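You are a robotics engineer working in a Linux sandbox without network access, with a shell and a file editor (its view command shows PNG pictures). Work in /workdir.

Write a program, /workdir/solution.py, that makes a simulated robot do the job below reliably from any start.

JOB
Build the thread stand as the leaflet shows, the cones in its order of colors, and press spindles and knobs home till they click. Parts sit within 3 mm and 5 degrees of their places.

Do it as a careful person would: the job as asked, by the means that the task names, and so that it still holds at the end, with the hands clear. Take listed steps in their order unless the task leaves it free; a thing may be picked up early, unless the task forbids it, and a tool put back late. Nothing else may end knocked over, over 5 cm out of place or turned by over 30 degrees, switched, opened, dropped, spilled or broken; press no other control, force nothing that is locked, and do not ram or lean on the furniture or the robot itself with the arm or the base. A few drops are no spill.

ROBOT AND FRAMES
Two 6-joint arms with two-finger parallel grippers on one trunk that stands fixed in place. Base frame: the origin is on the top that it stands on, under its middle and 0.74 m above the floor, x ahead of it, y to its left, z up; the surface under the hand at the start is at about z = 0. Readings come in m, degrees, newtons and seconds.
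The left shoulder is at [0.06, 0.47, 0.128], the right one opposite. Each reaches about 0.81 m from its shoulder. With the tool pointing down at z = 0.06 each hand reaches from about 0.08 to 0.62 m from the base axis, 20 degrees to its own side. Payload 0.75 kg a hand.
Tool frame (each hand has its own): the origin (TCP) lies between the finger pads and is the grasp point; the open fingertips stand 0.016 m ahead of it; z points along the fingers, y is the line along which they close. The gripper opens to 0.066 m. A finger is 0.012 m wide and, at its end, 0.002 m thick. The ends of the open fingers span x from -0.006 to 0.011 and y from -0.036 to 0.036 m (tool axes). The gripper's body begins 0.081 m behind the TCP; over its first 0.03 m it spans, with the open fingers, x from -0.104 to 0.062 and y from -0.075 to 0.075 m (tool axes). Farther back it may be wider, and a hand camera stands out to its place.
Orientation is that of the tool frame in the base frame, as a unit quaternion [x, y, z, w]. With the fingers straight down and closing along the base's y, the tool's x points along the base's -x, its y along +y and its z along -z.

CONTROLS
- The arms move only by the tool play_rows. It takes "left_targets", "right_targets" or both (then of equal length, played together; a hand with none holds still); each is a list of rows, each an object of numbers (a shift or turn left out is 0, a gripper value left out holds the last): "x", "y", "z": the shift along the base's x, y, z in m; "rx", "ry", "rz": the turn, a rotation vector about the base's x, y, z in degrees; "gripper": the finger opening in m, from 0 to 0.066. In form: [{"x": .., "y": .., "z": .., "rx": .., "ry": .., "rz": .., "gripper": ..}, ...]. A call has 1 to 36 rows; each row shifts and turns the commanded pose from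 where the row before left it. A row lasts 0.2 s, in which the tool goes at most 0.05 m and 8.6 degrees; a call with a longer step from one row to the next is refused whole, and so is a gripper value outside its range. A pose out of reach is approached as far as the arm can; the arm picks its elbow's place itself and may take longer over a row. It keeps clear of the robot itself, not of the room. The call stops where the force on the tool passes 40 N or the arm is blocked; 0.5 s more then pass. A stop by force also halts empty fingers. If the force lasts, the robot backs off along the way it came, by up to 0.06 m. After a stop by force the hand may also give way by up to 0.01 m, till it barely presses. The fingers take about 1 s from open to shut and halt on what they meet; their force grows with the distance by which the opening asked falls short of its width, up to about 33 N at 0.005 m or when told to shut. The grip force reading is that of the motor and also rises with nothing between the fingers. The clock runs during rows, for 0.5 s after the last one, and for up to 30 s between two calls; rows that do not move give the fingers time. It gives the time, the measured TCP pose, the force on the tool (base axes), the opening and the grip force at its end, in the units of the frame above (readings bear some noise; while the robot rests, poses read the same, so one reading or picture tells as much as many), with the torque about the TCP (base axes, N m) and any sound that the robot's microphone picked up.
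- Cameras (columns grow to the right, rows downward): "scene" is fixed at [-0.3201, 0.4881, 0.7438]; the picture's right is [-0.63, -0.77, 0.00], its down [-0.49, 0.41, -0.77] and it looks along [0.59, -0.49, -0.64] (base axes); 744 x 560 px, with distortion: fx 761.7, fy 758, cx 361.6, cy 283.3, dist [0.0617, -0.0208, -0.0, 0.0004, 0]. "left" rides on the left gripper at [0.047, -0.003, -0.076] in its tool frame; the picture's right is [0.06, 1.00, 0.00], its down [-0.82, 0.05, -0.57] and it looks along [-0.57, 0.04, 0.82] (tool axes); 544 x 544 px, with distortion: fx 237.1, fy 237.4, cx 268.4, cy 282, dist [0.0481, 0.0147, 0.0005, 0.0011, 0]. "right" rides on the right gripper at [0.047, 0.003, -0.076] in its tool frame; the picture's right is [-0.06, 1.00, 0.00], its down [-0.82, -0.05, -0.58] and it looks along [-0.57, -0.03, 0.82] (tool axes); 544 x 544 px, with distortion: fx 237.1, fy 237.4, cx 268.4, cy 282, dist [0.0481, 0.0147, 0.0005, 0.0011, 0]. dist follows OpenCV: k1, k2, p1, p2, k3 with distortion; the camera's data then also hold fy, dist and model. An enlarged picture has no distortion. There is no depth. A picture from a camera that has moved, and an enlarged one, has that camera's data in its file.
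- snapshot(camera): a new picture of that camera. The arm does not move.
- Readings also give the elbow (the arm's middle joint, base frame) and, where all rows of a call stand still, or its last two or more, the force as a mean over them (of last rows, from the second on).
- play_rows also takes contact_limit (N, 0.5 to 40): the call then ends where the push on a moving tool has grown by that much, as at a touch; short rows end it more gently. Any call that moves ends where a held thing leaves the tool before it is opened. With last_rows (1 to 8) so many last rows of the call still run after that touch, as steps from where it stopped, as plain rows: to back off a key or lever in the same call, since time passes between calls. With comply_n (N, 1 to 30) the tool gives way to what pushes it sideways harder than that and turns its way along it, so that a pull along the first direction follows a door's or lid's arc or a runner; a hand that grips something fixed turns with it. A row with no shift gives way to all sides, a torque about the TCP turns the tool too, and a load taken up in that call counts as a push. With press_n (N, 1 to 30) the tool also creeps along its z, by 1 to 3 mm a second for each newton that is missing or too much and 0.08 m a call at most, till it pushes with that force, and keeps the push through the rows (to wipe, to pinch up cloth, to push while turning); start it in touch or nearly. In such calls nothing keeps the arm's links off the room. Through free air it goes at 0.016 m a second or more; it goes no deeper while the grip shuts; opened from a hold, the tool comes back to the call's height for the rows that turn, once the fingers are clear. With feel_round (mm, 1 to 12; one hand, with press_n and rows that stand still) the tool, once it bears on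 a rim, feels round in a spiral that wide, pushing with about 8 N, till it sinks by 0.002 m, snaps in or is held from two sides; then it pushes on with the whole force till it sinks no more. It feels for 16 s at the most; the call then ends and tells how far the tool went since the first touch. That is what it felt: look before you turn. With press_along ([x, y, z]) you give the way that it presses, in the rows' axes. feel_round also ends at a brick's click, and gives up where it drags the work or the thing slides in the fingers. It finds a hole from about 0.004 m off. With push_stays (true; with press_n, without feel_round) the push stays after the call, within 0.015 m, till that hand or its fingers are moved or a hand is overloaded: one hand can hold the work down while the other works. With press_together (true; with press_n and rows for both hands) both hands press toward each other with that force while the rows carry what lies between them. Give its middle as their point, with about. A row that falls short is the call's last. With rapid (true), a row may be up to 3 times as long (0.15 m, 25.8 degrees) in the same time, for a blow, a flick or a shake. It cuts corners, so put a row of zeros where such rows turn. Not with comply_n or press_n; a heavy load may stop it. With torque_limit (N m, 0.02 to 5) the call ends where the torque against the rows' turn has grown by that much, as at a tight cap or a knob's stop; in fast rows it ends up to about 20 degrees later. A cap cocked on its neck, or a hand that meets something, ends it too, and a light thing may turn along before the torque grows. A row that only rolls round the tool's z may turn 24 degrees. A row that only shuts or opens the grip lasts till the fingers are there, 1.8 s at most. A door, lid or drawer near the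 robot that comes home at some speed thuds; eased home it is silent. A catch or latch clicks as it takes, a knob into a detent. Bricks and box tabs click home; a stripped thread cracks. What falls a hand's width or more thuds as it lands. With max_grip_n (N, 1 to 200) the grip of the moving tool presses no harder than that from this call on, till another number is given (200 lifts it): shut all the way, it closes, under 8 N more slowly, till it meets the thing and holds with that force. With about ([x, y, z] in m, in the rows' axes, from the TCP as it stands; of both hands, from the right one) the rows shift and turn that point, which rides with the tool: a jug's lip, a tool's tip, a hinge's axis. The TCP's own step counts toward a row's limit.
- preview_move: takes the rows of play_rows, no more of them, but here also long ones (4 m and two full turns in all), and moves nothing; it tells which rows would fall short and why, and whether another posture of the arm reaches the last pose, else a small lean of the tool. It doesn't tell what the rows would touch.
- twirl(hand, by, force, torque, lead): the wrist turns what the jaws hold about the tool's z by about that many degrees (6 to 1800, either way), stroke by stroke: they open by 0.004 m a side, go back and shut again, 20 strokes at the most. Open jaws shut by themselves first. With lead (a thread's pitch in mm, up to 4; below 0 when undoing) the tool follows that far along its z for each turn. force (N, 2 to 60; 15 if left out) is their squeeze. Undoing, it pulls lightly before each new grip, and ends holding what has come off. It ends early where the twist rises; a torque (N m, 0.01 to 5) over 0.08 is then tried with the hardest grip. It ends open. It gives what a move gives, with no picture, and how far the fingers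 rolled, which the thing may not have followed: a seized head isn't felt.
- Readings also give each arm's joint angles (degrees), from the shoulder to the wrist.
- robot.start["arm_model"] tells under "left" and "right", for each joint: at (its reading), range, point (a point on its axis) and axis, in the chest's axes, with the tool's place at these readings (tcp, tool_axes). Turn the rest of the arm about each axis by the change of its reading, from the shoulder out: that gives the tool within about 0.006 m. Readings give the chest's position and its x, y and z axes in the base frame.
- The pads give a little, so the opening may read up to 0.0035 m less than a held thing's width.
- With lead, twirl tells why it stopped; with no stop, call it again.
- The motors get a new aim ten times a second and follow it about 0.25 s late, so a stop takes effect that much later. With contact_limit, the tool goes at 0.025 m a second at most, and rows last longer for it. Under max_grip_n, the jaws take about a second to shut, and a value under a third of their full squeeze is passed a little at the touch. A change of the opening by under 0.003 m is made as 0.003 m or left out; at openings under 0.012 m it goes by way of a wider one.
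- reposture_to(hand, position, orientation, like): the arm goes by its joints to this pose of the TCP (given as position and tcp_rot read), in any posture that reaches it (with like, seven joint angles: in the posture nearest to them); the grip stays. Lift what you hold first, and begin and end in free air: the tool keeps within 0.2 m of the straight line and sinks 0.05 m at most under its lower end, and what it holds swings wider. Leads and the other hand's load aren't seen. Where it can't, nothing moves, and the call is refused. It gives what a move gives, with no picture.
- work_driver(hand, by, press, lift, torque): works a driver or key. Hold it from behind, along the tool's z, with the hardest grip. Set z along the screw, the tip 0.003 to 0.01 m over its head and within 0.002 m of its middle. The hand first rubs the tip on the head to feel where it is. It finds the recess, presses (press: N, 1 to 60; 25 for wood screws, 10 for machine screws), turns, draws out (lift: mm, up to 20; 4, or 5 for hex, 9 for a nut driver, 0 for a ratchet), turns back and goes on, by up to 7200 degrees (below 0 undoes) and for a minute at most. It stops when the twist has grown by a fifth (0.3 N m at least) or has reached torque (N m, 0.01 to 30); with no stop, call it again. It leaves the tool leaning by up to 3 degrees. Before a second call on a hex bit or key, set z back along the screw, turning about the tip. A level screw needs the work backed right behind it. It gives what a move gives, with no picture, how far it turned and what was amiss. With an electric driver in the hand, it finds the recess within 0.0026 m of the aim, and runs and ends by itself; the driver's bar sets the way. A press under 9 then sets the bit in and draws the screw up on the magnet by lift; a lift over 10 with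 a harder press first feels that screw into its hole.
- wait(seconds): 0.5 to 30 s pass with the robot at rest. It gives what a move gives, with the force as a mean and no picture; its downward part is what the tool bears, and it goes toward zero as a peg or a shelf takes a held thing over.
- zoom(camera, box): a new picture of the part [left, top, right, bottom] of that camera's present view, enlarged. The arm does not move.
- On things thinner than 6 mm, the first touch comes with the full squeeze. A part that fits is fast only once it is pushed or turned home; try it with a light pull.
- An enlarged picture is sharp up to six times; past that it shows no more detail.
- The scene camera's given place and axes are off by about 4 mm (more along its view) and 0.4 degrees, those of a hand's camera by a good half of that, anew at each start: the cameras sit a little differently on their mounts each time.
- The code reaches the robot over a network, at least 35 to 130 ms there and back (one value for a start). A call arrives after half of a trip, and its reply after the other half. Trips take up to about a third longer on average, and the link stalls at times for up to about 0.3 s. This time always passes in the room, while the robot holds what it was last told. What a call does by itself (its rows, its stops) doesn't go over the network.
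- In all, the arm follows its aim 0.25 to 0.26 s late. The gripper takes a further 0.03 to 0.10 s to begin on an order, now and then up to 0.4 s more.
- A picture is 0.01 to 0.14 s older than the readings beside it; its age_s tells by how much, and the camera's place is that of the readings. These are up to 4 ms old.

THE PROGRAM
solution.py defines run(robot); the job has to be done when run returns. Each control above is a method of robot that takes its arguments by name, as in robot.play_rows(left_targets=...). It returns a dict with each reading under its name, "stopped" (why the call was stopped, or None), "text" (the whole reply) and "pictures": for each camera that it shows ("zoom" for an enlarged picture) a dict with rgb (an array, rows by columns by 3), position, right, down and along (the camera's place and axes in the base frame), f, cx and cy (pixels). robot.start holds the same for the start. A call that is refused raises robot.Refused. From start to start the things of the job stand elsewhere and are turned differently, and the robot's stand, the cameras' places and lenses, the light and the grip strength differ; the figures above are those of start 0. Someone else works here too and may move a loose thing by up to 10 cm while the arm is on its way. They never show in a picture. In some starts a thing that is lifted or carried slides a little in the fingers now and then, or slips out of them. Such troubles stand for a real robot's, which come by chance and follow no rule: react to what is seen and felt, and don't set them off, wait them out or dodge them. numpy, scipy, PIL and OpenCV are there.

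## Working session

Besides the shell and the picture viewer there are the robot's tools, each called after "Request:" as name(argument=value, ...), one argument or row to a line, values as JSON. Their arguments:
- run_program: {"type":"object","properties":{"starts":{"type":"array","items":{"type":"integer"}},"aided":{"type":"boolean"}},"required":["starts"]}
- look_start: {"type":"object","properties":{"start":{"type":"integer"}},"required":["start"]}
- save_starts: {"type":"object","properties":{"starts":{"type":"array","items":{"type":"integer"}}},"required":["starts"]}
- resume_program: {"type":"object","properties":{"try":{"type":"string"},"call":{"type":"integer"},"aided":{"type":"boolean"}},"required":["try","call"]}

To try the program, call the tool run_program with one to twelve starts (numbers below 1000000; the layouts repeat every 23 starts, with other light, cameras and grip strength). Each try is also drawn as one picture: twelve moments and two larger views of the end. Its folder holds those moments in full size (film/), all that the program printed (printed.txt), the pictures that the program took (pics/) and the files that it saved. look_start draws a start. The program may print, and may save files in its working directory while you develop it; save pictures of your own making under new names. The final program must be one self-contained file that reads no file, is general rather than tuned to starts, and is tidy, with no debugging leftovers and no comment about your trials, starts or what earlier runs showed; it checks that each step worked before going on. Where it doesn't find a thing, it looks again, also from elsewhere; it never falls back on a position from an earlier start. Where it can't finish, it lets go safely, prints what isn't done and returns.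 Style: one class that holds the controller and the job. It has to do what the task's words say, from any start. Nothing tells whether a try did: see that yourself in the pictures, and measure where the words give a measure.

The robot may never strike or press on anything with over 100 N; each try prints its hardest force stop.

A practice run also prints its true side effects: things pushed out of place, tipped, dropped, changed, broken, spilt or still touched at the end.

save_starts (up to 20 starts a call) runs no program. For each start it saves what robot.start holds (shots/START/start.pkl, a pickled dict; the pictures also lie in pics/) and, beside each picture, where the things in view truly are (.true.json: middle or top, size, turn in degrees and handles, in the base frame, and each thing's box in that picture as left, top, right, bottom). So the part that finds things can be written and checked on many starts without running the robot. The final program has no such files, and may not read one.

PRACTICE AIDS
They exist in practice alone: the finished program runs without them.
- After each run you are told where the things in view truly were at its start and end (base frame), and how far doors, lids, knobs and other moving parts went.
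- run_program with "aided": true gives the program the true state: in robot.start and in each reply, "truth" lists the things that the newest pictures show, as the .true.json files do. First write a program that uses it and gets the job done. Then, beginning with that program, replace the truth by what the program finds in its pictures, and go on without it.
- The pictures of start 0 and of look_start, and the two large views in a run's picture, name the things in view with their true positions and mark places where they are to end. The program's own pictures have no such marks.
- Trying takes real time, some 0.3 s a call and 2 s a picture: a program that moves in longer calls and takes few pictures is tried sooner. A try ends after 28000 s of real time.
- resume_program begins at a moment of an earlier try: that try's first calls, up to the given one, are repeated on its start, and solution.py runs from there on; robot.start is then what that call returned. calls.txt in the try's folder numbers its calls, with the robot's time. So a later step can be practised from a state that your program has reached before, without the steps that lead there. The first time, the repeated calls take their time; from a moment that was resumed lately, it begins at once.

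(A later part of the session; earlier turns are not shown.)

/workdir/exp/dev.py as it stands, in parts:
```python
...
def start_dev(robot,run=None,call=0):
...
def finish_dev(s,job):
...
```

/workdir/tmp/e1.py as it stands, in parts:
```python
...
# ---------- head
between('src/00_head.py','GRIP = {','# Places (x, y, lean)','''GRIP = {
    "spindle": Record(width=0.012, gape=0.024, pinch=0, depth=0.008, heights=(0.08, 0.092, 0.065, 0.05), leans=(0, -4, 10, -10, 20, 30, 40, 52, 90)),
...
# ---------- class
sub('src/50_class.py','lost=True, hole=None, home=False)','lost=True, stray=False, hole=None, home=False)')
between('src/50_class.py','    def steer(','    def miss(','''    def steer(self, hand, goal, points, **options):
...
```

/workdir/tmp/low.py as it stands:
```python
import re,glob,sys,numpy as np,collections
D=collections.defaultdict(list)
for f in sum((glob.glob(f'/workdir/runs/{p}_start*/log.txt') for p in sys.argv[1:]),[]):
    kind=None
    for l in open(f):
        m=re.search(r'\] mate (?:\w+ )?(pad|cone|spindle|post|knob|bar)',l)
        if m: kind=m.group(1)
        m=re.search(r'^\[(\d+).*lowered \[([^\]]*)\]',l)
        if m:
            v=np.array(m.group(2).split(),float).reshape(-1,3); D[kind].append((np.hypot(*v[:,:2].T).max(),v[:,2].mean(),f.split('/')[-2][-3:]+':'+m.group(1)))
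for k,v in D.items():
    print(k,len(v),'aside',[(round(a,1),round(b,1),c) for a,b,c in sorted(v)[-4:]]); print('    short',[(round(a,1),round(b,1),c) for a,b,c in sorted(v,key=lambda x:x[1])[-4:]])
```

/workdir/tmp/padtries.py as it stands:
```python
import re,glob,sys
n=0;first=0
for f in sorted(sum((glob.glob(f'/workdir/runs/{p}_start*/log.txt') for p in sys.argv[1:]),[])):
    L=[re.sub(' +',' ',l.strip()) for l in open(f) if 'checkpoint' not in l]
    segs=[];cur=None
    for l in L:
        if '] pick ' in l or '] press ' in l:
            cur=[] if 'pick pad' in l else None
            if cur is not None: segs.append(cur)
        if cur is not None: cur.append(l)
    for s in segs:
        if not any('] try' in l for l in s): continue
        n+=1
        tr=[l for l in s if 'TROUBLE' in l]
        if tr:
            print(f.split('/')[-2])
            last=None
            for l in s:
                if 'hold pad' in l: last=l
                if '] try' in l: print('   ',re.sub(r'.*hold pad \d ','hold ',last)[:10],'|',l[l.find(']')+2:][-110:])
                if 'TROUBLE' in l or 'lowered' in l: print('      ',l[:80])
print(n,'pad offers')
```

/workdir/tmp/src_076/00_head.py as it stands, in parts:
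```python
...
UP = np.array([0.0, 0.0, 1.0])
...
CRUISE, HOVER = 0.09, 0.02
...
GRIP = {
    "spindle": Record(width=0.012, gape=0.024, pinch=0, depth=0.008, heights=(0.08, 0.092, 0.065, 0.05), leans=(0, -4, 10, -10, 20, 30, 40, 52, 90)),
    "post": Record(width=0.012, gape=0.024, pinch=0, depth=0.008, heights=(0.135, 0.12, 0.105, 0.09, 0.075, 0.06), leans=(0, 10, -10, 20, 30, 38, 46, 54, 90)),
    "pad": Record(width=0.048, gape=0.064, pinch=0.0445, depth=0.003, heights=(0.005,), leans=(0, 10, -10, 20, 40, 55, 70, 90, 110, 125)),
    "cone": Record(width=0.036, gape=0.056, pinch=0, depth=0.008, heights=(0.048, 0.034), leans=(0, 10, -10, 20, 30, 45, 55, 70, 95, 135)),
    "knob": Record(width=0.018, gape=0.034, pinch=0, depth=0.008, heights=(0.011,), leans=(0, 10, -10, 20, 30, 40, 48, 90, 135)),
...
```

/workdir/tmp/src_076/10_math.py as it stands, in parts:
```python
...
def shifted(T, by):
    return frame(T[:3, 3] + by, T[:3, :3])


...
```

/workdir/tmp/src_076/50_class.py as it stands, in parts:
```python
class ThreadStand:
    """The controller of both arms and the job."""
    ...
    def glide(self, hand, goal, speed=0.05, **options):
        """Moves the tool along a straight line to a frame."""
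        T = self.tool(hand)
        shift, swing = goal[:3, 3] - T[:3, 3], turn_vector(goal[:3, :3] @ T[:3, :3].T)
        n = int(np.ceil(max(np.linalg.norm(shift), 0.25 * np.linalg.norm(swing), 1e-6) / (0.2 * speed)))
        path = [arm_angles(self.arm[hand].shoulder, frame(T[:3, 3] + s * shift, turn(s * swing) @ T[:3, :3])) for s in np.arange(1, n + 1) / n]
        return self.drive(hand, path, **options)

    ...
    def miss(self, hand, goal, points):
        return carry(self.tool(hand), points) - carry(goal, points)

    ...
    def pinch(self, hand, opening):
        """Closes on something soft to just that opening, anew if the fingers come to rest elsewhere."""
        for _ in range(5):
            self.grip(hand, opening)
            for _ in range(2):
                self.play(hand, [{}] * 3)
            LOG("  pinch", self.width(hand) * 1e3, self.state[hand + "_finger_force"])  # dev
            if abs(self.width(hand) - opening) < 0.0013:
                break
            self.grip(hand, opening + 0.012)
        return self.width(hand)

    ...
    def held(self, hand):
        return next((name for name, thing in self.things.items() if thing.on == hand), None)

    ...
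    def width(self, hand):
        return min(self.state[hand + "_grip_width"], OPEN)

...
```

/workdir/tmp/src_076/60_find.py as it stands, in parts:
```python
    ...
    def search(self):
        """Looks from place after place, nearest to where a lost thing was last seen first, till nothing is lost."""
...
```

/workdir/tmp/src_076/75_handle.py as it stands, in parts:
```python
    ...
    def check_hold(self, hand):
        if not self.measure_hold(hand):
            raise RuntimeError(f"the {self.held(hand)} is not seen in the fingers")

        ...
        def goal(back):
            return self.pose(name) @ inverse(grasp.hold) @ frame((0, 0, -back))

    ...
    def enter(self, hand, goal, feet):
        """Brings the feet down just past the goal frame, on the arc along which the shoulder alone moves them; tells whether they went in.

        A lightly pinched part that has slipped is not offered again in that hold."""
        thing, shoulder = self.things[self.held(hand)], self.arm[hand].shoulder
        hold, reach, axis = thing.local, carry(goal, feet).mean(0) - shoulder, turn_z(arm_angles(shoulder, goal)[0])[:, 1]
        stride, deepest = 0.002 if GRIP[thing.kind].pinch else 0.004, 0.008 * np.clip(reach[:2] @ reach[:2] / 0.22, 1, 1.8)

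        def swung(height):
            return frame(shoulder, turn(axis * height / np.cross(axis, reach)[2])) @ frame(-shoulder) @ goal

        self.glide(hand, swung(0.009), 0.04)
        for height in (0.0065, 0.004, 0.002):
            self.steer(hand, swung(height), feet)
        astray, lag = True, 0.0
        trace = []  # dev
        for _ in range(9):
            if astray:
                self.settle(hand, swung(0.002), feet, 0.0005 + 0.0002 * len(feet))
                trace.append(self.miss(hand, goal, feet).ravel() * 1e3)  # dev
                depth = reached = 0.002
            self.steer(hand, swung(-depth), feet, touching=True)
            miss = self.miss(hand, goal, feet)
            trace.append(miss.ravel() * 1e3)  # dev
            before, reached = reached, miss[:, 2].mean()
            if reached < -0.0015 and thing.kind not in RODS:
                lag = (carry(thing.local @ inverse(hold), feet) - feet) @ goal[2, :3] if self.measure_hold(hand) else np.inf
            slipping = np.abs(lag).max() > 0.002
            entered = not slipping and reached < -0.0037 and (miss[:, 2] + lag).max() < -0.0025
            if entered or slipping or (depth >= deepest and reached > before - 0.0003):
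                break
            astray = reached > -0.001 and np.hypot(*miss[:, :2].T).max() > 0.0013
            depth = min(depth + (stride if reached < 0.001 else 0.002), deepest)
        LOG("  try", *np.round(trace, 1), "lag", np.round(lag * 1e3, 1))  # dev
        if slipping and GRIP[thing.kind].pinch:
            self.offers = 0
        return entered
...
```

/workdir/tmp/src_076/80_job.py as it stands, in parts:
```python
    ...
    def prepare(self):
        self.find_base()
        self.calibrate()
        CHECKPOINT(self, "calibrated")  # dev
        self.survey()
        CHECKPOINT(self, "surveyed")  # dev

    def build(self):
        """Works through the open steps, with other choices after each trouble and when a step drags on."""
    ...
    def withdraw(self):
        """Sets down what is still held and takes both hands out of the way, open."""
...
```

View /workdir/tmp/m.png

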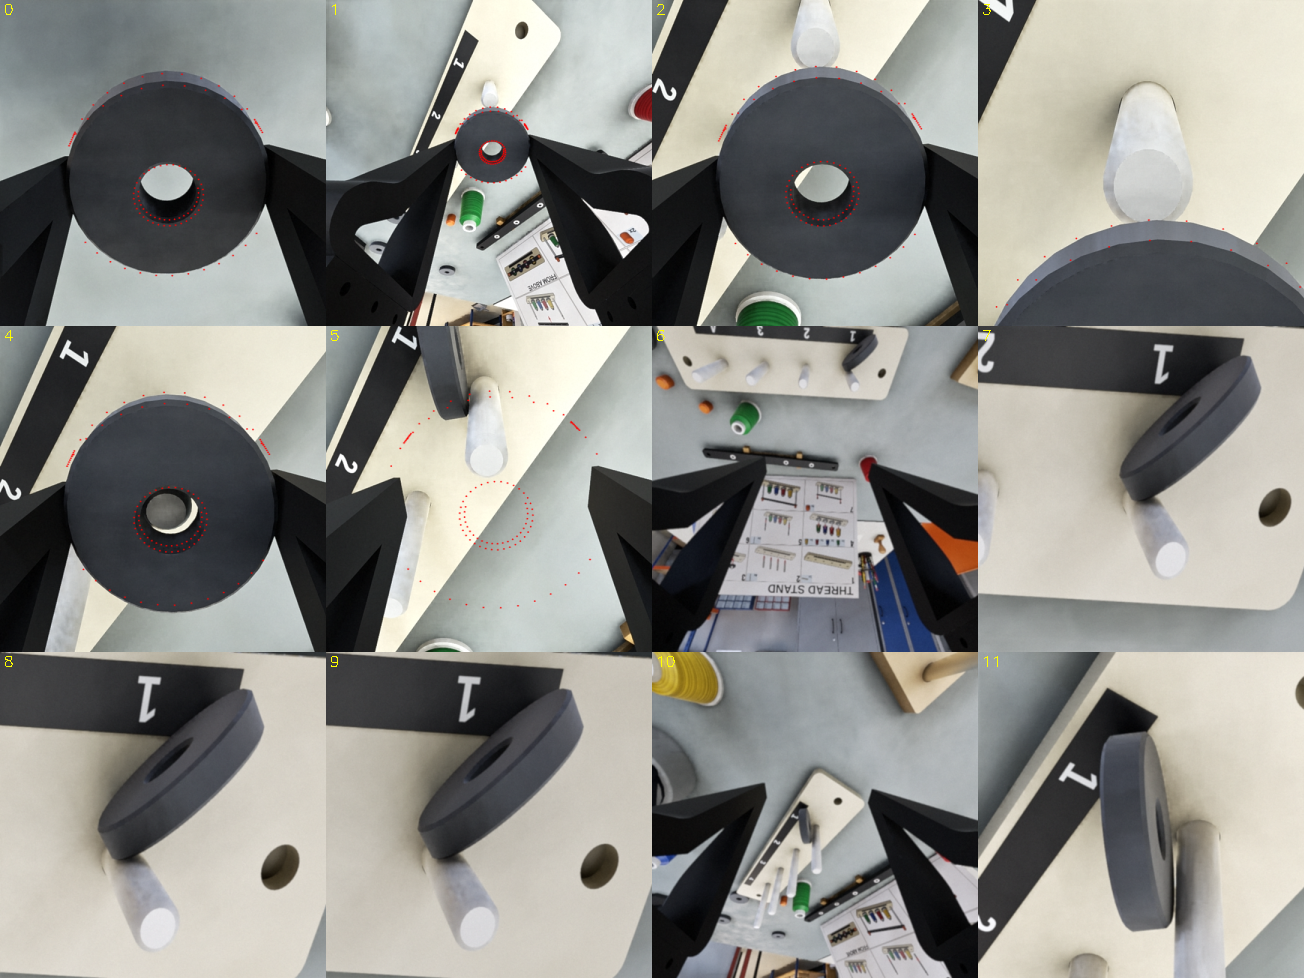

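```bash
cd /workdir && cat > tmp/padenter.py <<'E'
import re,glob,sys,numpy as np
R=[]
for f in sorted(sum((glob.glob(f'/workdir/runs/{p}_start*/log.txt') for p in sys.argv[1:]),[])):
    L=[re.sub(' +',' ',l.strip()) for l in open(f) if 'checkpoint' not in l]; pad=False
    for i,l in enumerate(L):
        if '] mate' in l: pad='mate pad' in l
        if pad and '] try' in l and 'lag [' in l and 'lowered' in L[i+1]:
            v=[np.array(x.split(),float) for x in re.findall(r'\[([^\]]*)\]',l)[1:]]
            lo=np.array(re.findall(r'\[([^\]]*)\]',L[i+1])[1].split(),float); F=np.array(re.findall(r'\[([^\]]*)\]',L[i+1])[2].split(),float)
            w=float(re.search(r' w ([\d.]+)',L[i-1]).group(1)) if ' w ' in L[i-1] else 0
            bad=any('TROUBLE' in x for x in L[i+2:i+5])
            R.append((v[-2][2],v[-1][0],np.hypot(*v[-2][:2]),len(v)-1,w,lo[2],F[2],bad,f.split('/')[-2][-3:]))
A=np.array([r[:8] for r in R],float); print(len(A))
for n,c in zip('reached lag aside steps'.split(),A.T): print(n,np.round(np.percentile(c,[0,1,5,25,50,75,95,99,100]),1))
for lo,hi in ((0,43.2),(43.2,43.6),(43.6,44),(44,44.4),(44.4,44.7),(44.7,50)):
    k=A[(A[:,4]>=lo)&(A[:,4]<hi)]
    if len(k): print(lo,hi,len(k),'lag mean %.2f p95 %.2f'%(k[:,1].mean(),np.percentile(k[:,1],95)),'steps %.1f'%k[:,3].mean(),'short mean %.1f p95 %.1f'%(k[:,5].mean(),np.percentile(k[:,5],95)))
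for r in R:
    if r[7]: print(np.round(r[:7],1),r[8])
E
python3 tmp/padenter.py 05? 06? 07?; python3 tmp/padtries.py 05? 06? 07? | cut -c1-150 | grep -v "lowered" | head -70
```

```text
369
reached [-11.9  -8.9  -7.3  -5.7  -4.9  -4.2  -3.8  -3.7  -3.7]
lag [-6.3 -1.1 -0.4 -0.1  0.1  0.2  0.7  1.6  3.3]
aside [0.  0.1 0.2 0.4 0.6 0.9 1.4 1.7 2.6]
steps [ 2.  2.  3.  3.  4.  4.  7.  9. 10.]
0 43.2 2 lag mean 0.10 p95 0.19 steps 4.5 short mean -0.8 p95 -0.7
43.2 43.6 57 lag mean 0.12 p95 0.94 steps 4.2 short mean 0.2 p95 2.1
43.6 44 76 lag mean 0.10 p95 0.62 steps 4.2 short mean -0.0 p95 1.7
44 44.4 32 lag mean -0.12 p95 0.73 steps 4.3 short mean -0.1 p95 1.7
44.4 44.7 130 lag mean 0.10 p95 0.65 steps 3.9 short mean 0.2 p95 2.7
44.7 50 72 lag mean 0.08 p95 0.70 steps 4.1 short mean 0.1 p95 3.2
[-4.5 -6.3  2.6  5.  44.1  5.3  2. ] t91
[-5.1  0.3  0.5  4.  43.8  0.8  3.9] 143
[-6.2 -0.4  1.3  3.  44.4 21.8 16.8] 157
[-3.8  0.7  1.4  5.  44.5 12.4 13.7] 179
057_start88
    hold 0.75  | .3 2.5] [-0.2 -0.4 1.1] [-0.2 -1.4 -0.9] [0. 0.5 3.5] [-0.7 1.1 3.5] [-0.3 -1. -0.4] [-0.8 -0. -2.7] lag [-0.]
       [386 644s] TROUBLE the pad 3 did not go in
    hold 0.73  | try [-0.3 -0. 1.8] [-0. 1.6 0.5] [-0.4 0.2 1.7] [ 0.7 0.3 -1.8] [-0. -0.4 -4.2] lag [-0.]
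057_start90
    hold 0.55  |  [1.7 2.3 3.2] [0.2 0.1 2.1] [-0.2 -2.8 -0.9] [1. 1.6 6.8] [0.3 0.9 3.6] [-0.4 -0.6 0.4] [0.2 1.3 0.8] lag 0.0
       [316 537s] TROUBLE the pad 3 did not go in
057_start91
    hold 0.53  | try [ 0. -0.8 3.1] [0.4 2.1 1.4] [-0.3 -0.1 2.5] [-0. 3.3 -1.4] [-0.2 2.6 -4.5] lag [-6.3]
       [292 479s] TROUBLE the pad 3 is not seen at its seat
058_start100
    hold 0.41  | try [0.3 0.3 2.2] [ 0.8 0.3 -1.4] [ 1.2 1.6 -2. ] [-0.9 0.9 -6. ] lag [4.3]
       [322 539s] TROUBLE the pad 3 did not go in
    hold 0.59  | try [0. 0.1 2.3] [0.1 0.4 2.4] [-0.3 0.2 0.3] [ 0.1 0.5 -3.7] [-0.5 -0.2 -4.6] lag [0.]
059_start114
    hold 0.81  | .6 -0.5] [0.3 0.5 2.7] [-0.1 -0.2 2.5] [-0.1 0.2 1. ] [-0.4 0.3 -1.4] [ 1. 0.1 -3.3] [ 0. -0.3 -3.4] lag [-0.]
       [367 585s] TROUBLE the pad 1 did not go in
    hold 0.63  | try [0.1 0.4 0.8] [ 0.3 0.3 -1.7] [ 0.5 -0.6 -3.2] [ 0. -0.7 -4.5] lag [0.5]
064_start143
    hold 0.62  | try [0.3 0.5 2.7] [-0.1 -0.3 -0.6] [-0.1 -0.9 -2. ] [ 0.2 0.5 -5.1] lag [0.3]
       [368 638s] TROUBLE the pad 4 is not seen at its seat
071_start157
    hold 0.33  | try [ 0.2 -0.5 2.8] [ 0.3 2.9 -0.4] [-0. 0.7 2.5] [-0.2 -0.7 0. ] [ 0. 0.5 -1.5] [ 0.4 -1.7 -6.4] lag [4.3]
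       [401 675s] TROUBLE the pad 4 did not go in
    hold 0.3 3 | try [-0.3 0. 2.4] [ 0.2 -1.6 -1.1] [ 0.8 -1. -3.9] lag [-2.2]
       [415 693s] TROUBLE the pad 4 did not go in
    hold unsee | try [ 0.5 -0.1 2.4] [0.3 0.8 0.8] [ 0.8 -1.3 -2.9] lag inf
       [429 713s] TROUBLE the pad 4 did not go in
    hold 0.31  | try [0.5 0.4 2.4] [-0.9 0.9 -1.3] [-0.2 -1.3 -6.2] lag [-0.4]
       [450 748s] TROUBLE the pad 4 is not seen at its seat
       [647 1052s] TROUBLE no pad can be taken
       [676 1116s] TROUBLE no pad can be taken
       [690 1149s] TROUBLE no pad can be taken
       [862 1436s] TROUBLE no pad can be taken
       [862 1436s] TROUBLE no pad can be taken
       [862 1436s] TROUBLE no pad can be taken
       [862 1436s] TROUBLE no pad can be taken
       [862 1436s] TROUBLE no pad can be taken
       [862 1436s] TROUBLE no pad can be taken
       [862 1436s] TROUBLE no pad can be taken
       [862 1436s] TROUBLE no pad can be taken
       [862 1436s] TROUBLE no pad can be taken
       [862 1436s] TROUBLE no pad can be taken
       [862 1436s] TROUBLE no pad can be taken
       [862 1436s] TROUBLE no pad can be taken
       [862 1436s] TROUBLE no pad can be taken
       [862 1436s] TROUBLE no pad can be taken
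       [862 1436s] TROUBLE no pad can be taken
       [862 1436s] TROUBLE no pad can be taken
       [862 1436s] TROUBLE no pad can be taken
071_start161
    hold 0.39  | ry [-0.3 0.2 2.2] [-0.5 -0.3 1.2] [-0.6 -0.5 0.9] [-0.7 -0.4 -0.6] [ 0.4 -1.4 -3.3] [ 0.9 -2.3 -7. ] lag [5.7]
       [313 524s] TROUBLE the pad 3 did not go in
    hold 0.61  | try [0.3 0.6 1.7] [ 0.4 -0.1 -0.6] [ 0.2 -0.4 -4.2] lag [-3.5]
       [327 541s] TROUBLE the pad 3 did not go in
    hold 0.65  | try [-0.3 0.1 2.1] [-0.6 -1.2 -4. ] lag [0.]
076_start179
    hold 0.58  | try [0.1 0.3 0.4] [0.7 1.8 0.3] [0.3 0.1 3.1] [ 0.4 1. -0.3] [ 0.2 1.4 -3.8] lag [0.7]
       [312 536s] TROUBLE the pad 1 did not go down
390 pad offers
```

```bash
cd /workdir && for f in runs/076_start*/log.txt runs/071_start*/log.txt; do echo -n "$(echo $f | cut -c15-17): "; grep "\] *pinch" $f | awk '{printf "%.1f/%s ", $4, $5}'; echo; done
```

```text
169: 44.4/1.6 44.9/1.8 44.4/1.4 44.9/1.0 
170: 44.6/0.3 43.4/1.9 43.7/1.9 44.2/1.3 44.4/1.2 
171: 43.6/1.2 44.6/1.4 43.6/1.5 43.6/1.3 
172: 44.9/1.6 44.4/1.1 44.4/1.2 44.9/1.3 
173: 44.3/1.1 44.5/0.9 44.5/1.7 45.0/0.3 45.4/3.3 
174: 44.6/0.9 44.4/1.1 43.7/1.5 44.6/1.2 
175: 44.8/1.0 44.5/1.3 44.8/0.5 44.2/1.4 43.4/1.2 43.1/1.8 43.4/1.2 
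176: 43.2/2.2 44.8/1.4 44.8/0.6 43.6/1.5 
177: 44.5/1.0 44.5/1.3 44.5/2.1 43.8/1.5 43.2/2.8 44.5/1.4 
178: 44.8/1.9 44.4/1.3 44.0/1.7 43.2/2.2 44.8/1.9 
179: 44.5/1.2 43.9/2.3 44.7/0.8 44.7/0.9 43.7/1.5 
180: 44.6/0.4 43.9/1.2 44.9/1.4 44.2/1.3 44.6/1.2 
157: 44.8/0.2 43.6/1.0 43.6/1.2 44.6/0.9 44.8/1.0 
158: 44.4/2.0 44.8/1.5 43.7/1.5 44.4/1.6 
159: 44.4/3.2 43.7/2.0 44.2/1.2 44.4/0.8 
160: 44.5/1.2 44.8/1.0 44.8/1.6 43.2/2.3 
161: 43.7/1.1 44.4/0.9 44.8/1.0 43.0/1.8 44.4/1.6 
162: 44.5/0.7 44.2/0.9 43.2/1.1 44.5/1.0 
163: 44.9/0.9 43.7/1.1 44.9/1.7 43.7/1.2 
164: 44.4/0.7 44.7/1.0 43.5/1.6 44.7/1.9 
165: 44.9/0.7 44.5/0.6 43.3/1.7 43.7/1.2 
166: 44.4/1.1 44.4/1.1 42.9/2.4 44.4/1.7 43.7/1.8 
167: 44.6/1.0 44.6/1.3 44.6/0.8 44.6/1.1 44.6/1.5 44.6/1.2 
168: 44.1/1.6 44.8/0.7 44.1/1.0 43.7/2.5 
```

```bash
cd /workdir && python3 - <<'E'
def sub(f,a,b):
    s=open(f).read(); assert s.count(a)==1,(f,a,s.count(a)); open(f,'w').write(s.replace(a,b))
H='src/75_handle.py'
sub(H,'''        stride, deepest = 0.002 if GRIP[thing.kind].pinch else 0.004, 0.008 * np.clip(reach[:2] @ reach[:2] / 0.22, 1, 1.8)
''','''        stride, needed = (0.002, 0.0062) if GRIP[thing.kind].pinch else (0.004, 0.0037)
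        deepest = needed - 0.0037 + 0.008 * np.clip(reach[:2] @ reach[:2] / 0.22, 1, 1.8)
''')
sub(H,"for _ in range(9):","for _ in range(9 + 2 * bool(GRIP[thing.kind].pinch)):")
sub(H,"reached < -0.0037 and (miss[:, 2] + lag).max() < -0.0025","reached < -needed and (miss[:, 2] + lag).max() < 0.0012 - needed")
sub(H,'''        A lightly pinched part that has slipped is not offered again in that hold."""''','''        A lightly pinched part must be well past the rod's chamfer, and is not offered again in a hold in which it has slipped."""''')
sub('src/50_class.py',"if abs(self.width(hand) - opening) < 0.0013:","if -0.0012 < self.width(hand) - opening < 0.0005:")
sub('src/00_head.py',"pinch=0.0445","pinch=0.0442")
E
cat > exp/stress.py <<'E'
def run(robot):
    global STOP_AT
    STOP_AT='cone'
    s=start_dev(robot)
    enter=ThreadStand.enter
    def again(s,hand,goal,feet):
        thing=s.things[s.held(hand)]; hold=thing.local
        for k in range(3 if thing.kind=='pad' else 0):
            g=shifted(goal,goal[:3,:3]@(hold-thing.local)[:3,3])
            if not enter(s,hand,g,thing.local[None,:3,3]): return False
            if k==2: return True
            s.glide(hand,shifted(goal,0.004*UP),0.01); s.glide(hand,shifted(goal,HOVER*UP),0.04,rest=2); s.check_hold(hand)
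        return enter(s,hand,goal,feet)
    ThreadStand.enter=again
    def job():
        s.prepare(); s.build(); s.withdraw()
    finish_dev(s,job)
E
./build.sh exp/stress.py
```

```text
2129 solution.py
```

Request:
run_program(
  starts=[157,161,173,175,179,166,160,178],
)

```text
start 157: the program ran to its end; ended at 949 s after 640 calls; force stops 0; side effects: none; picture: runs/077_start157/film.png
truly, at the start (base frame, m): thread stand base middle [0.131, 0.05, 0.011], turned 89.0 degrees; felt pad middle [0.076, -0.258, 0.005], turned 23.0 degrees; embroidery cone middle [0.28, 0.19, 0.035], turned 12.0 degrees; felt pad middle [0.349, -0.12, 0.005], turned -83.0 degrees; embroidery cone middle [0.352, 0.325, 0.035], turned -163.0 degrees; embroidery cone middle [0.274, -0.272, 0.035], turned -155.0 degrees; felt pad middle [0.436, -0.283, 0.005], turned -10.0 degrees; embroidery cone middle [0.292, -0.027, 0.035], turned -112.0 degrees; thread guide bar middle [0.4, 0.086, 0.017], turned -92.0 degrees; guide post middle [0.274, 0.428, 0.091], turned -105.0 degrees; guide post middle [0.251, 0.341, 0.091], turned -105.0 degrees; spindle middle [0.232, 0.439, 0.053], turned -105.0 degrees; spindle middle [0.22, 0.396, 0.053], turned -105.0 degrees; spindle middle [0.208, 0.352, 0.053], turned -105.0 degrees; spindle middle [0.263, 0.384, 0.053], turned -105.0 degrees; post knob middle [0.368, -0.207, 0.01], turned -3.0 degrees
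truly, at the end (base frame, m): thread stand base middle [0.131, 0.05, 0.011], turned 89.0 degrees; felt pad middle [0.125, 0.081, 0.026], turned -117.0 degrees; embroidery cone middle [0.28, 0.19, 0.035], turned 12.0 degrees; felt pad middle [0.126, 0.143, 0.026], turned 176.0 degrees; embroidery cone middle [0.352, 0.325, 0.035], turned -163.0 degrees; felt pad middle [0.124, -0.043, 0.026], turned -116.0 degrees; embroidery cone middle [0.274, -0.272, 0.035], turned -155.0 degrees; felt pad middle [0.125, 0.019, 0.026], turned -12.0 degrees; embroidery cone middle [0.292, -0.027, 0.035], turned -112.0 degrees; thread guide bar middle [0.4, 0.086, 0.017], turned -92.0 degrees; guide post middle [0.275, 0.427, 0.091], turned -106.0 degrees; guide post middle [0.25, 0.341, 0.091], turned -106.0 degrees; spindle middle [0.125, 0.019, 0.054], turned -179.0 degrees; spindle middle [0.125, 0.081, 0.054], turned 179.0 degrees; spindle middle [0.124, -0.043, 0.054], turned -178.0 degrees; spindle middle [0.126, 0.143, 0.054], turned 135.0 degrees
Trying again: the pad 3 did not go in.

finished calls 640 cpu 117

start 161: the program ran to its end; ended at 759 s after 529 calls; force stops 0; side effects: none; picture: runs/077_start161/film.png
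truly, at the start (base frame, m): thread stand base middle [0.269, 0.007, 0.011], turned -92.0 degrees; felt pad middle [0.379, -0.1, 0.005], turned 95.0 degrees; embroidery cone middle [0.373, 0.015, 0.035], turned 2.0 degrees; felt pad middle [0.424, -0.404, 0.005], turned -24.0 degrees; embroidery cone middle [0.104, 0.11, 0.035], turned 20.0 degrees; felt pad middle [0.418, -0.273, 0.005], turned 145.0 degrees; embroidery cone middle [0.393, -0.185, 0.035], turned -100.0 degrees; felt pad middle [0.02, -0.132, 0.005], turned 139.0 degrees; embroidery cone middle [0.255, -0.258, 0.035], turned 167.0 degrees; thread guide bar middle [0.449, 0.023, 0.017], turned -87.0 degrees; guide post middle [0.281, 0.314, 0.091], turned -117.0 degrees; guide post middle [0.241, 0.233, 0.091], turned -117.0 degrees; spindle middle [0.242, 0.334, 0.053], turned -117.0 degrees; spindle middle [0.222, 0.293, 0.053], turned -117.0 degrees; spindle middle [0.202, 0.253, 0.053], turned -117.0 degrees; spindle middle [0.261, 0.274, 0.053], turned -117.0 degrees
truly, at the end (base frame, m): thread stand base middle [0.269, 0.007, 0.011], turned -92.0 degrees; felt pad middle [0.273, -0.087, 0.026], turned 102.0 degrees; embroidery cone middle [0.373, 0.015, 0.035], turned 2.0 degrees; felt pad middle [0.276, 0.038, 0.026], turned -97.0 degrees; embroidery cone middle [0.104, 0.11, 0.035], turned 20.0 degrees; felt pad middle [0.275, -0.025, 0.026], turned 129.0 degrees; embroidery cone middle [0.393, -0.185, 0.035], turned -100.0 degrees; felt pad middle [0.279, 0.099, 0.026], turned -161.0 degrees; embroidery cone middle [0.255, -0.258, 0.035], turned 167.0 degrees; thread guide bar middle [0.449, 0.023, 0.017], turned -87.0 degrees; guide post middle [0.281, 0.315, 0.091], turned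 -117.0 degrees; guide post middle [0.241, 0.234, 0.091], turned -117.0 degrees; spindle middle [0.272, -0.086, 0.054], turned -126.0 degrees; spindle middle [0.276, 0.038, 0.054], turned -151.0 degrees; spindle middle [0.274, -0.024, 0.054], turned -163.0 degrees; spindle middle [0.278, 0.1, 0.054], turned -90.0 degrees

finished calls 529 cpu 80

start 173: the program ran to its end; ended at 774 s after 543 calls; force stops 0; side effects: none; picture: runs/077_start173/film.png
truly, at the start (base frame, m): thread stand base middle [0.265, -0.003, 0.011], turned -91.0 degrees; felt pad middle [0.376, -0.146, 0.005], turned 152.0 degrees; embroidery cone middle [0.391, -0.049, 0.035], turned -3.0 degrees; felt pad middle [0.443, -0.356, 0.005], turned -109.0 degrees; embroidery cone middle [0.02, 0.134, 0.035], turned 65.0 degrees; felt pad middle [0.324, -0.443, 0.005], turned -127.0 degrees; embroidery cone middle [0.287, -0.238, 0.035], turned -127.0 degrees; felt pad middle [0.243, -0.375, 0.005], turned -83.0 degrees; embroidery cone middle [0.38, 0.243, 0.035], turned -19.0 degrees; thread guide bar middle [0.465, 0.064, 0.017], turned -89.0 degrees; guide post middle [0.304, 0.326, 0.091], turned -92.0 degrees; guide post middle [0.301, 0.236, 0.091], turned -92.0 degrees; spindle middle [0.26, 0.327, 0.053], turned -92.0 degrees; spindle middle [0.259, 0.282, 0.053], turned -92.0 degrees; spindle middle [0.257, 0.238, 0.053], turned -92.0 degrees; spindle middle [0.303, 0.281, 0.053], turned -92.0 degrees
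truly, at the end (base frame, m): thread stand base middle [0.265, -0.003, 0.011], turned -91.0 degrees; felt pad middle [0.271, 0.027, 0.026], turned 46.0 degrees; embroidery cone middle [0.391, -0.049, 0.035], turned -3.0 degrees; felt pad middle [0.27, -0.034, 0.026], turned -11.0 degrees; embroidery cone middle [0.02, 0.134, 0.035], turned 65.0 degrees; felt pad middle [0.269, -0.096, 0.026], turned -69.0 degrees; embroidery cone middle [0.287, -0.238, 0.035], turned -127.0 degrees; felt pad middle [0.272, 0.09, 0.026], turned 156.0 degrees; embroidery cone middle [0.38, 0.243, 0.035], turned -19.0 degrees; thread guide bar middle [0.465, 0.064, 0.017], turned -89.0 degrees; guide post middle [0.303, 0.326, 0.091], turned -93.0 degrees; guide post middle [0.299, 0.236, 0.091], turned -93.0 degrees; spindle middle [0.27, -0.096, 0.054], turned -122.0 degrees; spindle middle [0.271, 0.028, 0.054], turned -159.0 degrees; spindle middle [0.271, -0.034, 0.054], turned -164.0 degrees; spindle middle [0.272, 0.09, 0.054], turned -86.0 degrees

finished calls 543 cpu 75

start 175: the program ran to its end; ended at 851 s after 541 calls; force stops 0; side effects: none; picture: runs/077_start175/film.png
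truly, at the start (base frame, m): thread stand base middle [0.233, 0.083, 0.011], turned -91.0 degrees; felt pad middle [0.231, -0.324, 0.005], turned -5.0 degrees; embroidery cone middle [0.106, -0.116, 0.035], turned 159.0 degrees; felt pad middle [0.28, -0.24, 0.005], turned -56.0 degrees; embroidery cone middle [0.376, 0.289, 0.035], turned -169.0 degrees; felt pad middle [0.318, -0.16, 0.005], turned 99.0 degrees; embroidery cone middle [0.442, -0.272, 0.035], turned -68.0 degrees; felt pad middle [0.017, -0.148, 0.005], turned -160.0 degrees; embroidery cone middle [0.351, 0.106, 0.035], turned -174.0 degrees; thread guide bar middle [0.437, 0.038, 0.017], turned -88.0 degrees; guide post middle [0.27, 0.43, 0.091], turned -93.0 degrees; guide post middle [0.265, 0.34, 0.091], turned -93.0 degrees; spindle middle [0.226, 0.433, 0.053], turned -93.0 degrees; spindle middle [0.224, 0.388, 0.053], turned -93.0 degrees; spindle middle [0.221, 0.343, 0.053], turned -93.0 degrees; spindle middle [0.268, 0.385, 0.053], turned -93.0 degrees
truly, at the end (base frame, m): thread stand base middle [0.233, 0.083, 0.011], turned -91.0 degrees; felt pad middle [0.237, -0.01, 0.026], turned 25.0 degrees; embroidery cone middle [0.106, -0.116, 0.035], turned 159.0 degrees; felt pad middle [0.239, 0.052, 0.026], turned -164.0 degrees; embroidery cone middle [0.376, 0.289, 0.035], turned -169.0 degrees; felt pad middle [0.24, 0.114, 0.026], turned 170.0 degrees; embroidery cone middle [0.442, -0.272, 0.035], turned -68.0 degrees; felt pad middle [0.241, 0.176, 0.026], turned -124.0 degrees; embroidery cone middle [0.351, 0.106, 0.035], turned -174.0 degrees; thread guide bar middle [0.437, 0.038, 0.017], turned -88.0 degrees; guide post middle [0.271, 0.429, 0.091], turned -94.0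 degrees; guide post middle [0.265, 0.34, 0.091], turned -94.0 degrees; spindle middle [0.237, -0.01, 0.054], turned -150.0 degrees; spindle middle [0.24, 0.114, 0.054], turned -148.0 degrees; spindle middle [0.239, 0.052, 0.054], turned -155.0 degrees; spindle middle [0.241, 0.176, 0.054], turned -90.0 degrees

finished calls 541 cpu 98

start 179: the program ran to its end; ended at 806 s after 552 calls; force stops 0; side effects: none; picture: runs/077_start179/film.png
truly, at the start (base frame, m): thread stand base middle [0.224, -0.05, 0.011], turned -90.0 degrees; felt pad middle [0.195, -0.418, 0.005], turned 65.0 degrees; embroidery cone middle [0.035, 0.125, 0.035], turned 122.0 degrees; felt pad middle [0.199, -0.264, 0.005], turned -16.0 degrees; embroidery cone middle [0.411, 0.137, 0.035], turned -62.0 degrees; felt pad middle [0.393, -0.44, 0.005], turned -98.0 degrees; embroidery cone middle [0.047, -0.112, 0.035], turned 5.0 degrees; felt pad middle [0.336, -0.344, 0.005], turned 90.0 degrees; embroidery cone middle [0.306, -0.131, 0.035], turned 177.0 degrees; thread guide bar middle [0.408, -0.098, 0.017], turned -94.0 degrees; guide post middle [0.233, 0.334, 0.091], turned -101.0 degrees; guide post middle [0.216, 0.245, 0.091], turned -101.0 degrees; spindle middle [0.19, 0.342, 0.053], turned -101.0 degrees; spindle middle [0.181, 0.298, 0.053], turned -101.0 degrees; spindle middle [0.173, 0.254, 0.053], turned -101.0 degrees; spindle middle [0.225, 0.29, 0.053], turned -101.0 degrees
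truly, at the end (base frame, m): thread stand base middle [0.224, -0.05, 0.011], turned -90.0 degrees; felt pad middle [0.23, -0.144, 0.026], turned 144.0 degrees; embroidery cone middle [0.035, 0.125, 0.035], turned 122.0 degrees; felt pad middle [0.23, -0.081, 0.026], turned -6.0 degrees; embroidery cone middle [0.411, 0.137, 0.035], turned -62.0 degrees; felt pad middle [0.23, -0.019, 0.026], turned -21.0 degrees; embroidery cone middle [0.047, -0.112, 0.035], turned 5.0 degrees; felt pad middle [0.23, 0.043, 0.026], turned 2.0 degrees; embroidery cone middle [0.306, -0.131, 0.035], turned 177.0 degrees; thread guide bar middle [0.408, -0.098, 0.017], turned -94.0 degrees; guide post middle [0.233, 0.331, 0.091], turned -100.0 degrees; spindle middle [0.23, -0.081, 0.054], turned -125.0 degrees; spindle middle [0.23, -0.019, 0.054], turned -160.0 degrees; spindle middle [0.23, -0.143, 0.054], turned 162.0 degrees; spindle middle [0.23, 0.043, 0.054], turned -125.0 degrees; post knob middle [0.261, -0.26, 0.01], turned -139.0 degrees
Trying again: the spindle 3 did not go in.
Trying again: the pad 4 is not seen where it was.
[271 472s] GONE red cone [412.39 138.65  -1.32]
finished calls 552 cpu 76

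start 166: the program ran to its end; ended at 753 s after 491 calls; force stops 0; side effects: none; picture: runs/077_start166/film.png
truly, at the start (base frame, m): thread stand base middle [0.131, 0.048, 0.011], turned 81.0 degrees; felt pad middle [0.476, -0.26, 0.005], turned 148.0 degrees; embroidery cone middle [0.331, -0.104, 0.035], turned -105.0 degrees; felt pad middle [0.457, -0.121, 0.005], turned 127.0 degrees; embroidery cone middle [0.357, 0.12, 0.035], turned 33.0 degrees; felt pad middle [0.33, -0.02, 0.005], turned 99.0 degrees; embroidery cone middle [0.313, 0.217, 0.035], turned -75.0 degrees; felt pad middle [0.29, -0.324, 0.005], turned 25.0 degrees; embroidery cone middle [0.305, -0.211, 0.035], turned -7.0 degrees; thread guide bar middle [0.475, 0.029, 0.017], turned -92.0 degrees; guide post middle [0.247, 0.394, 0.091], turned -68.0 degrees; guide post middle [0.281, 0.31, 0.091], turned -68.0 degrees; spindle middle [0.206, 0.377, 0.053], turned -68.0 degrees; spindle middle [0.223, 0.335, 0.053], turned -68.0 degrees; spindle middle [0.24, 0.294, 0.053], turned -68.0 degrees; spindle middle [0.264, 0.352, 0.053], turned -68.0 degrees
truly, at the end (base frame, m): thread stand base middle [0.131, 0.048, 0.011], turned 81.0 degrees; felt pad middle [0.12, 0.018, 0.026], turned -150.0 degrees; embroidery cone middle [0.331, -0.104, 0.035], turned -105.0 degrees; felt pad middle [0.111, -0.044, 0.026], turned -138.0 degrees; embroidery cone middle [0.357, 0.12, 0.035], turned 33.0 degrees; felt pad middle [0.139, 0.14, 0.026], turned 86.0 degrees; embroidery cone middle [0.313, 0.217, 0.035], turned -75.0 degrees; felt pad middle [0.129, 0.08, 0.026], turned -146.0 degrees; embroidery cone middle [0.305, -0.211, 0.035], turned -7.0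 degrees; thread guide bar middle [0.475, 0.029, 0.017], turned -92.0 degrees; guide post middle [0.246, 0.394, 0.091], turned -68.0 degrees; guide post middle [0.28, 0.31, 0.091], turned -68.0 degrees; spindle middle [0.111, -0.043, 0.054], turned -168.0 degrees; spindle middle [0.129, 0.079, 0.054], turned 8.0 degrees; spindle middle [0.12, 0.018, 0.054], turned -174.0 degrees; spindle middle [0.139, 0.14, 0.054], turned -102.0 degrees

finished calls 491 cpu 77

start 160: the program ran to its end; ended at 731 s after 509 calls; force stops 0; side effects: none; picture: runs/077_start160/film.png
truly, at the start (base frame, m): thread stand base middle [0.196, 0.039, 0.011], turned 117.0 degrees; felt pad middle [0.286, -0.424, 0.005], turned 7.0 degrees; embroidery cone middle [0.379, 0.067, 0.035], turned 136.0 degrees; felt pad middle [0.129, -0.297, 0.005], turned 38.0 degrees; embroidery cone middle [0.406, 0.279, 0.035], turned 120.0 degrees; felt pad middle [0.297, -0.34, 0.005], turned -60.0 degrees; embroidery cone middle [0.094, -0.174, 0.035], turned 75.0 degrees; felt pad middle [0.426, -0.211, 0.005], turned -119.0 degrees; embroidery cone middle [0.122, 0.309, 0.035], turned -76.0 degrees; thread guide bar middle [0.454, 0.001, 0.017], turned -88.0 degrees; guide post middle [0.299, 0.354, 0.091], turned -73.0 degrees; guide post middle [0.326, 0.268, 0.091], turned -73.0 degrees; spindle middle [0.257, 0.34, 0.053], turned -73.0 degrees; spindle middle [0.27, 0.297, 0.053], turned -73.0 degrees; spindle middle [0.284, 0.254, 0.053], turned -73.0 degrees; spindle middle [0.312, 0.311, 0.053], turned -73.0 degrees
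truly, at the end (base frame, m): thread stand base middle [0.196, 0.039, 0.011], turned 117.0 degrees; felt pad middle [0.232, -0.046, 0.026], turned 79.0 degrees; embroidery cone middle [0.379, 0.067, 0.035], turned 136.0 degrees; felt pad middle [0.148, 0.118, 0.026], turned -123.0 degrees; embroidery cone middle [0.406, 0.279, 0.035], turned 120.0 degrees; felt pad middle [0.205, 0.008, 0.026], turned 37.0 degrees; embroidery cone middle [0.094, -0.174, 0.035], turned 75.0 degrees; felt pad middle [0.176, 0.064, 0.026], turned 161.0 degrees; embroidery cone middle [0.122, 0.309, 0.035], turned -76.0 degrees; thread guide bar middle [0.454, 0.001, 0.017], turned -88.0 degrees; guide post middle [0.298, 0.354, 0.091], turned -72.0 degrees; guide post middle [0.325, 0.268, 0.091], turned -72.0 degrees; spindle middle [0.232, -0.047, 0.054], turned -122.0 degrees; spindle middle [0.176, 0.064, 0.054], turned 14.0 degrees; spindle middle [0.204, 0.008, 0.054], turned -165.0 degrees; spindle middle [0.148, 0.119, 0.054], turned -103.0 degrees

finished calls 509 cpu 56

start 178: the program ran to its end; ended at 893 s after 573 calls; force stops 0; side effects: none; picture: runs/077_start178/film.png
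truly, at the start (base frame, m): thread stand base middle [0.275, 0.015, 0.011], turned 90.0 degrees; felt pad middle [0.392, -0.265, 0.005], turned -91.0 degrees; embroidery cone middle [0.417, 0.26, 0.035], turned -44.0 degrees; felt pad middle [0.155, -0.309, 0.005], turned 57.0 degrees; embroidery cone middle [0.306, 0.336, 0.035], turned -85.0 degrees; felt pad middle [0.296, -0.281, 0.005], turned 55.0 degrees; embroidery cone middle [0.37, -0.121, 0.035], turned 135.0 degrees; felt pad middle [0.31, -0.423, 0.005], turned -110.0 degrees; embroidery cone middle [0.404, 0.138, 0.035], turned 56.0 degrees; thread guide bar middle [0.465, 0.0, 0.017], turned -90.0 degrees; guide post middle [0.19, 0.354, 0.091], turned -95.0 degrees; guide post middle [0.183, 0.264, 0.091], turned -95.0 degrees; spindle middle [0.146, 0.357, 0.053], turned -95.0 degrees; spindle middle [0.143, 0.313, 0.053], turned -95.0 degrees; spindle middle [0.139, 0.268, 0.053], turned -95.0 degrees; spindle middle [0.186, 0.309, 0.053], turned -95.0 degrees
truly, at the end (base frame, m): thread stand base middle [0.275, 0.015, 0.011], turned 90.0 degrees; felt pad middle [0.268, -0.016, 0.026], turned -11.0 degrees; embroidery cone middle [0.417, 0.26, 0.035], turned -44.0 degrees; felt pad middle [0.268, -0.078, 0.026], turned 56.0 degrees; embroidery cone middle [0.306, 0.336, 0.035], turned -85.0 degrees; felt pad middle [0.269, 0.046, 0.026], turned -42.0 degrees; embroidery cone middle [0.37, -0.121, 0.035], turned 135.0 degrees; felt pad middle [0.269, 0.109, 0.026], turned 9.0 degrees; embroidery cone middle [0.404, 0.138, 0.035], turned 56.0 degrees; thread guide bar middle [0.465, 0.0, 0.017], turned -90.0 degrees; guide post middle [0.187, 0.354, 0.091], turned -95.0 degrees; guide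 post middle [0.18, 0.264, 0.091], turned -95.0 degrees; spindle middle [0.269, 0.046, 0.054], turned -143.0 degrees; spindle middle [0.269, -0.016, 0.054], turned -151.0 degrees; spindle middle [0.268, -0.078, 0.054], turned 164.0 degrees; spindle middle [0.269, 0.108, 0.054], turned -89.0 degrees

finished calls 573 cpu 107
```

```bash
cd /workdir && python3 - <<'E'
import re,glob,numpy as np
R=[]
for f in sorted(glob.glob('/workdir/runs/077_start*/log.txt')):
    L=[re.sub(' +',' ',l.strip()) for l in open(f) if 'checkpoint' not in l]; pad=False
    for i,l in enumerate(L):
        if '] mate' in l: pad='mate pad' in l
        if pad and '] try' in l:
            v=[np.array(x.split(),float) for x in re.findall(r'\[([^\]]*)\]',l)[1:]]
            R.append((v[-2][2],v[-1][0],len(v)-1,np.hypot(*v[-2][:2])))
            if abs(v[-1][0])>1 or 'TROUBLE' in L[i+1]: print(f.split('/')[-2],L[i-1][:80],'\n   ',l[-170:],'\n   ',L[i+1][:70])
A=np.array(R); print(len(A))
for n,c in zip('reached lag steps aside'.split(),A.T): print(n,np.round(np.percentile(c,[0,1,5,25,50,75,95,99,100]),1))
E
python3 tmp/pinch.py 077; python3 tmp/low.py 077 | sed 's/np.float64//g' | grep -A1 ^pad
```

```text
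077_start157 [479 739s] hold pad 3 0.5 57 moved [-0.89 0.11 -1.11] [6.08 0.1 1.34] w 44.2 
    [479 739s] try [0.1 0.3 0.3] [-0. -1.7 -1.9] [ 0.1 -1.3 -2. ] [ 0. -0. -2.5] [ 0.9 -0.3 -3.7] [-0.3 -0.4 -5.4] [-0.2 -0.5 -9.2] lag [1.4] 
    [482 744s] hold pad 3 0.55 61 moved [-1.34 -0.38 0.92] [-12.14 0.19 -2
077_start157 [492 754s] hold pad 3 0.39 45 moved [-0.75 0.11 -2.33] [ 5.75 -0.17 1.2 ] w 44.0 
    [492 754s] try [ 0.1 -0.1 3.4] [-0.2 -1.4 -3.6] [-0.2 -0.4 -4.2] [-0.9 -1.7 -7.2] lag [3.3] 
    [493 758s] TROUBLE the pad 3 did not go in
077_start157 [633 932s] hold pad 4 0.38 42 moved [ 0.2 0.39 -1.33] [-1.22 -0.04 -0.14] w 43.4 
    [633 932s] try [-0.1 0.7 2.2] [-0. -0.7 -1.6] [-0.1 -0.4 -3.6] [ 0.2 -0.2 -5.8] [ 0.1 -0.2 -7.5] lag [1.5] 
    [634 937s] lowered [-0.86 -0.65 0.53] F[-1.1 2. 10.8] w43.2 stop=None
077_start166 [269 459s] hold pad 1 0.53 55 moved [-0.93 0.11 1.33] [ 1. -0.33 -0.15] w 44.4 
    [269 459s] try [-0.1 -0.4 1.9] [-0.1 -0.3 -2.1] [-0.2 0.1 -5.4] [-0.1 0.6 -5.7] [-0.4 1.1 -8.3] lag [-1.1] 
    [272 464s] hold pad 1 0.63 66 moved [ 0.21 -0.06 -0.6 ] [ 0.26 0.14 -0
077_start166 [323 533s] hold pad 2 0.52 56 moved [-0.88 -0.07 1.51] [-0.47 -0.41 0.01] w 43.3 
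    [323 533s] try [-0.3 0.2 0.7] [-0.6 -1. -2.7] [ 0.5 0.7 -2.9] [-0.5 -0.8 -7.8] lag [-1.3] 
    [326 538s] hold pad 2 0.47 51 moved [ 0.87 0.07 -1.15] [1.75 0.19 0. ]
077_start173 [304 481s] hold pad 2 0.54 53 moved [ 0.06 0.17 -2.18] [0.89 0.78 0.37] w 44.3 
    ] [1.1 2.8 3.5] [0.8 0.1 1.6] [-0.8 0.2 -0.9] [-0. 0.4 -3.1] [ 0.2 -2.4 -4.5] [ 0.5 -0.4 -5.2] [ 0. -0.8 -5.6] [ 0.6 -0.3 -5.1] [-0.1 -0. -4. ] [-0.1 -0.4 -7. ] lag [1.3] 
    [307 486s] hold pad 2 0.4 40 moved [ 1.6 -0.3 0.49] [-0.35 0.24 -0.18]
077_start179 [531 775s] hold pad 3 0.62 69 moved [-1.26 -0.44 1.57] [2.79 0.46 0.61] w 44.4 
    [531 775s] try [ 0.1 -0.5 1. ] [ 0.6 1. -0.6] [ 0.4 0.1 -2.8] [ 0.6 0.5 -4. ] [ 0.2 0.1 -5.8] [-0.1 -1.2 -9.8] lag [-1.7] 
    [534 780s] hold pad 3 0.74 73 moved [-0.88 0.32 -1.82] [ 5.55 -0.07 1.
99
reached [-12.9 -10.1  -9.5  -8.3  -7.5  -6.8  -6.4  -6.3  -6.2]
lag [-1.7 -1.3 -0.7 -0.1  0.   0.2  0.9  1.5  3.3]
steps [ 2.   2.   4.   5.   5.   5.   7.   8.1 12. ]
aside [0.1 0.1 0.2 0.4 0.6 0.9 1.5 2.  3.3]
36
0 43.5 5 force 0.8..2.0 mean 1.4 []
43.5 44 4 force 0.3..1.6 mean 1.2 []
44 44.4 9 force 0.6..1.6 mean 1.2 [('157', 0.9, '3 did not go in')]
44.4 44.7 18 force 0.7..2.0 mean 1.3 []
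[ 0 29  7]
pad 32 aside [((1.3), (0.2), '166:423'), ((1.7), (0.0), '178:344'), ((2.0), (-0.6), '160:295'), ((2.8), (-1.7), '178:497')]
    short [((0.8), (1.0), '173:471'), ((1.3), (1.2), '166:358'), ((0.1), (1.5), '179:334'), ((1.0), (1.7), '161:378')]
```

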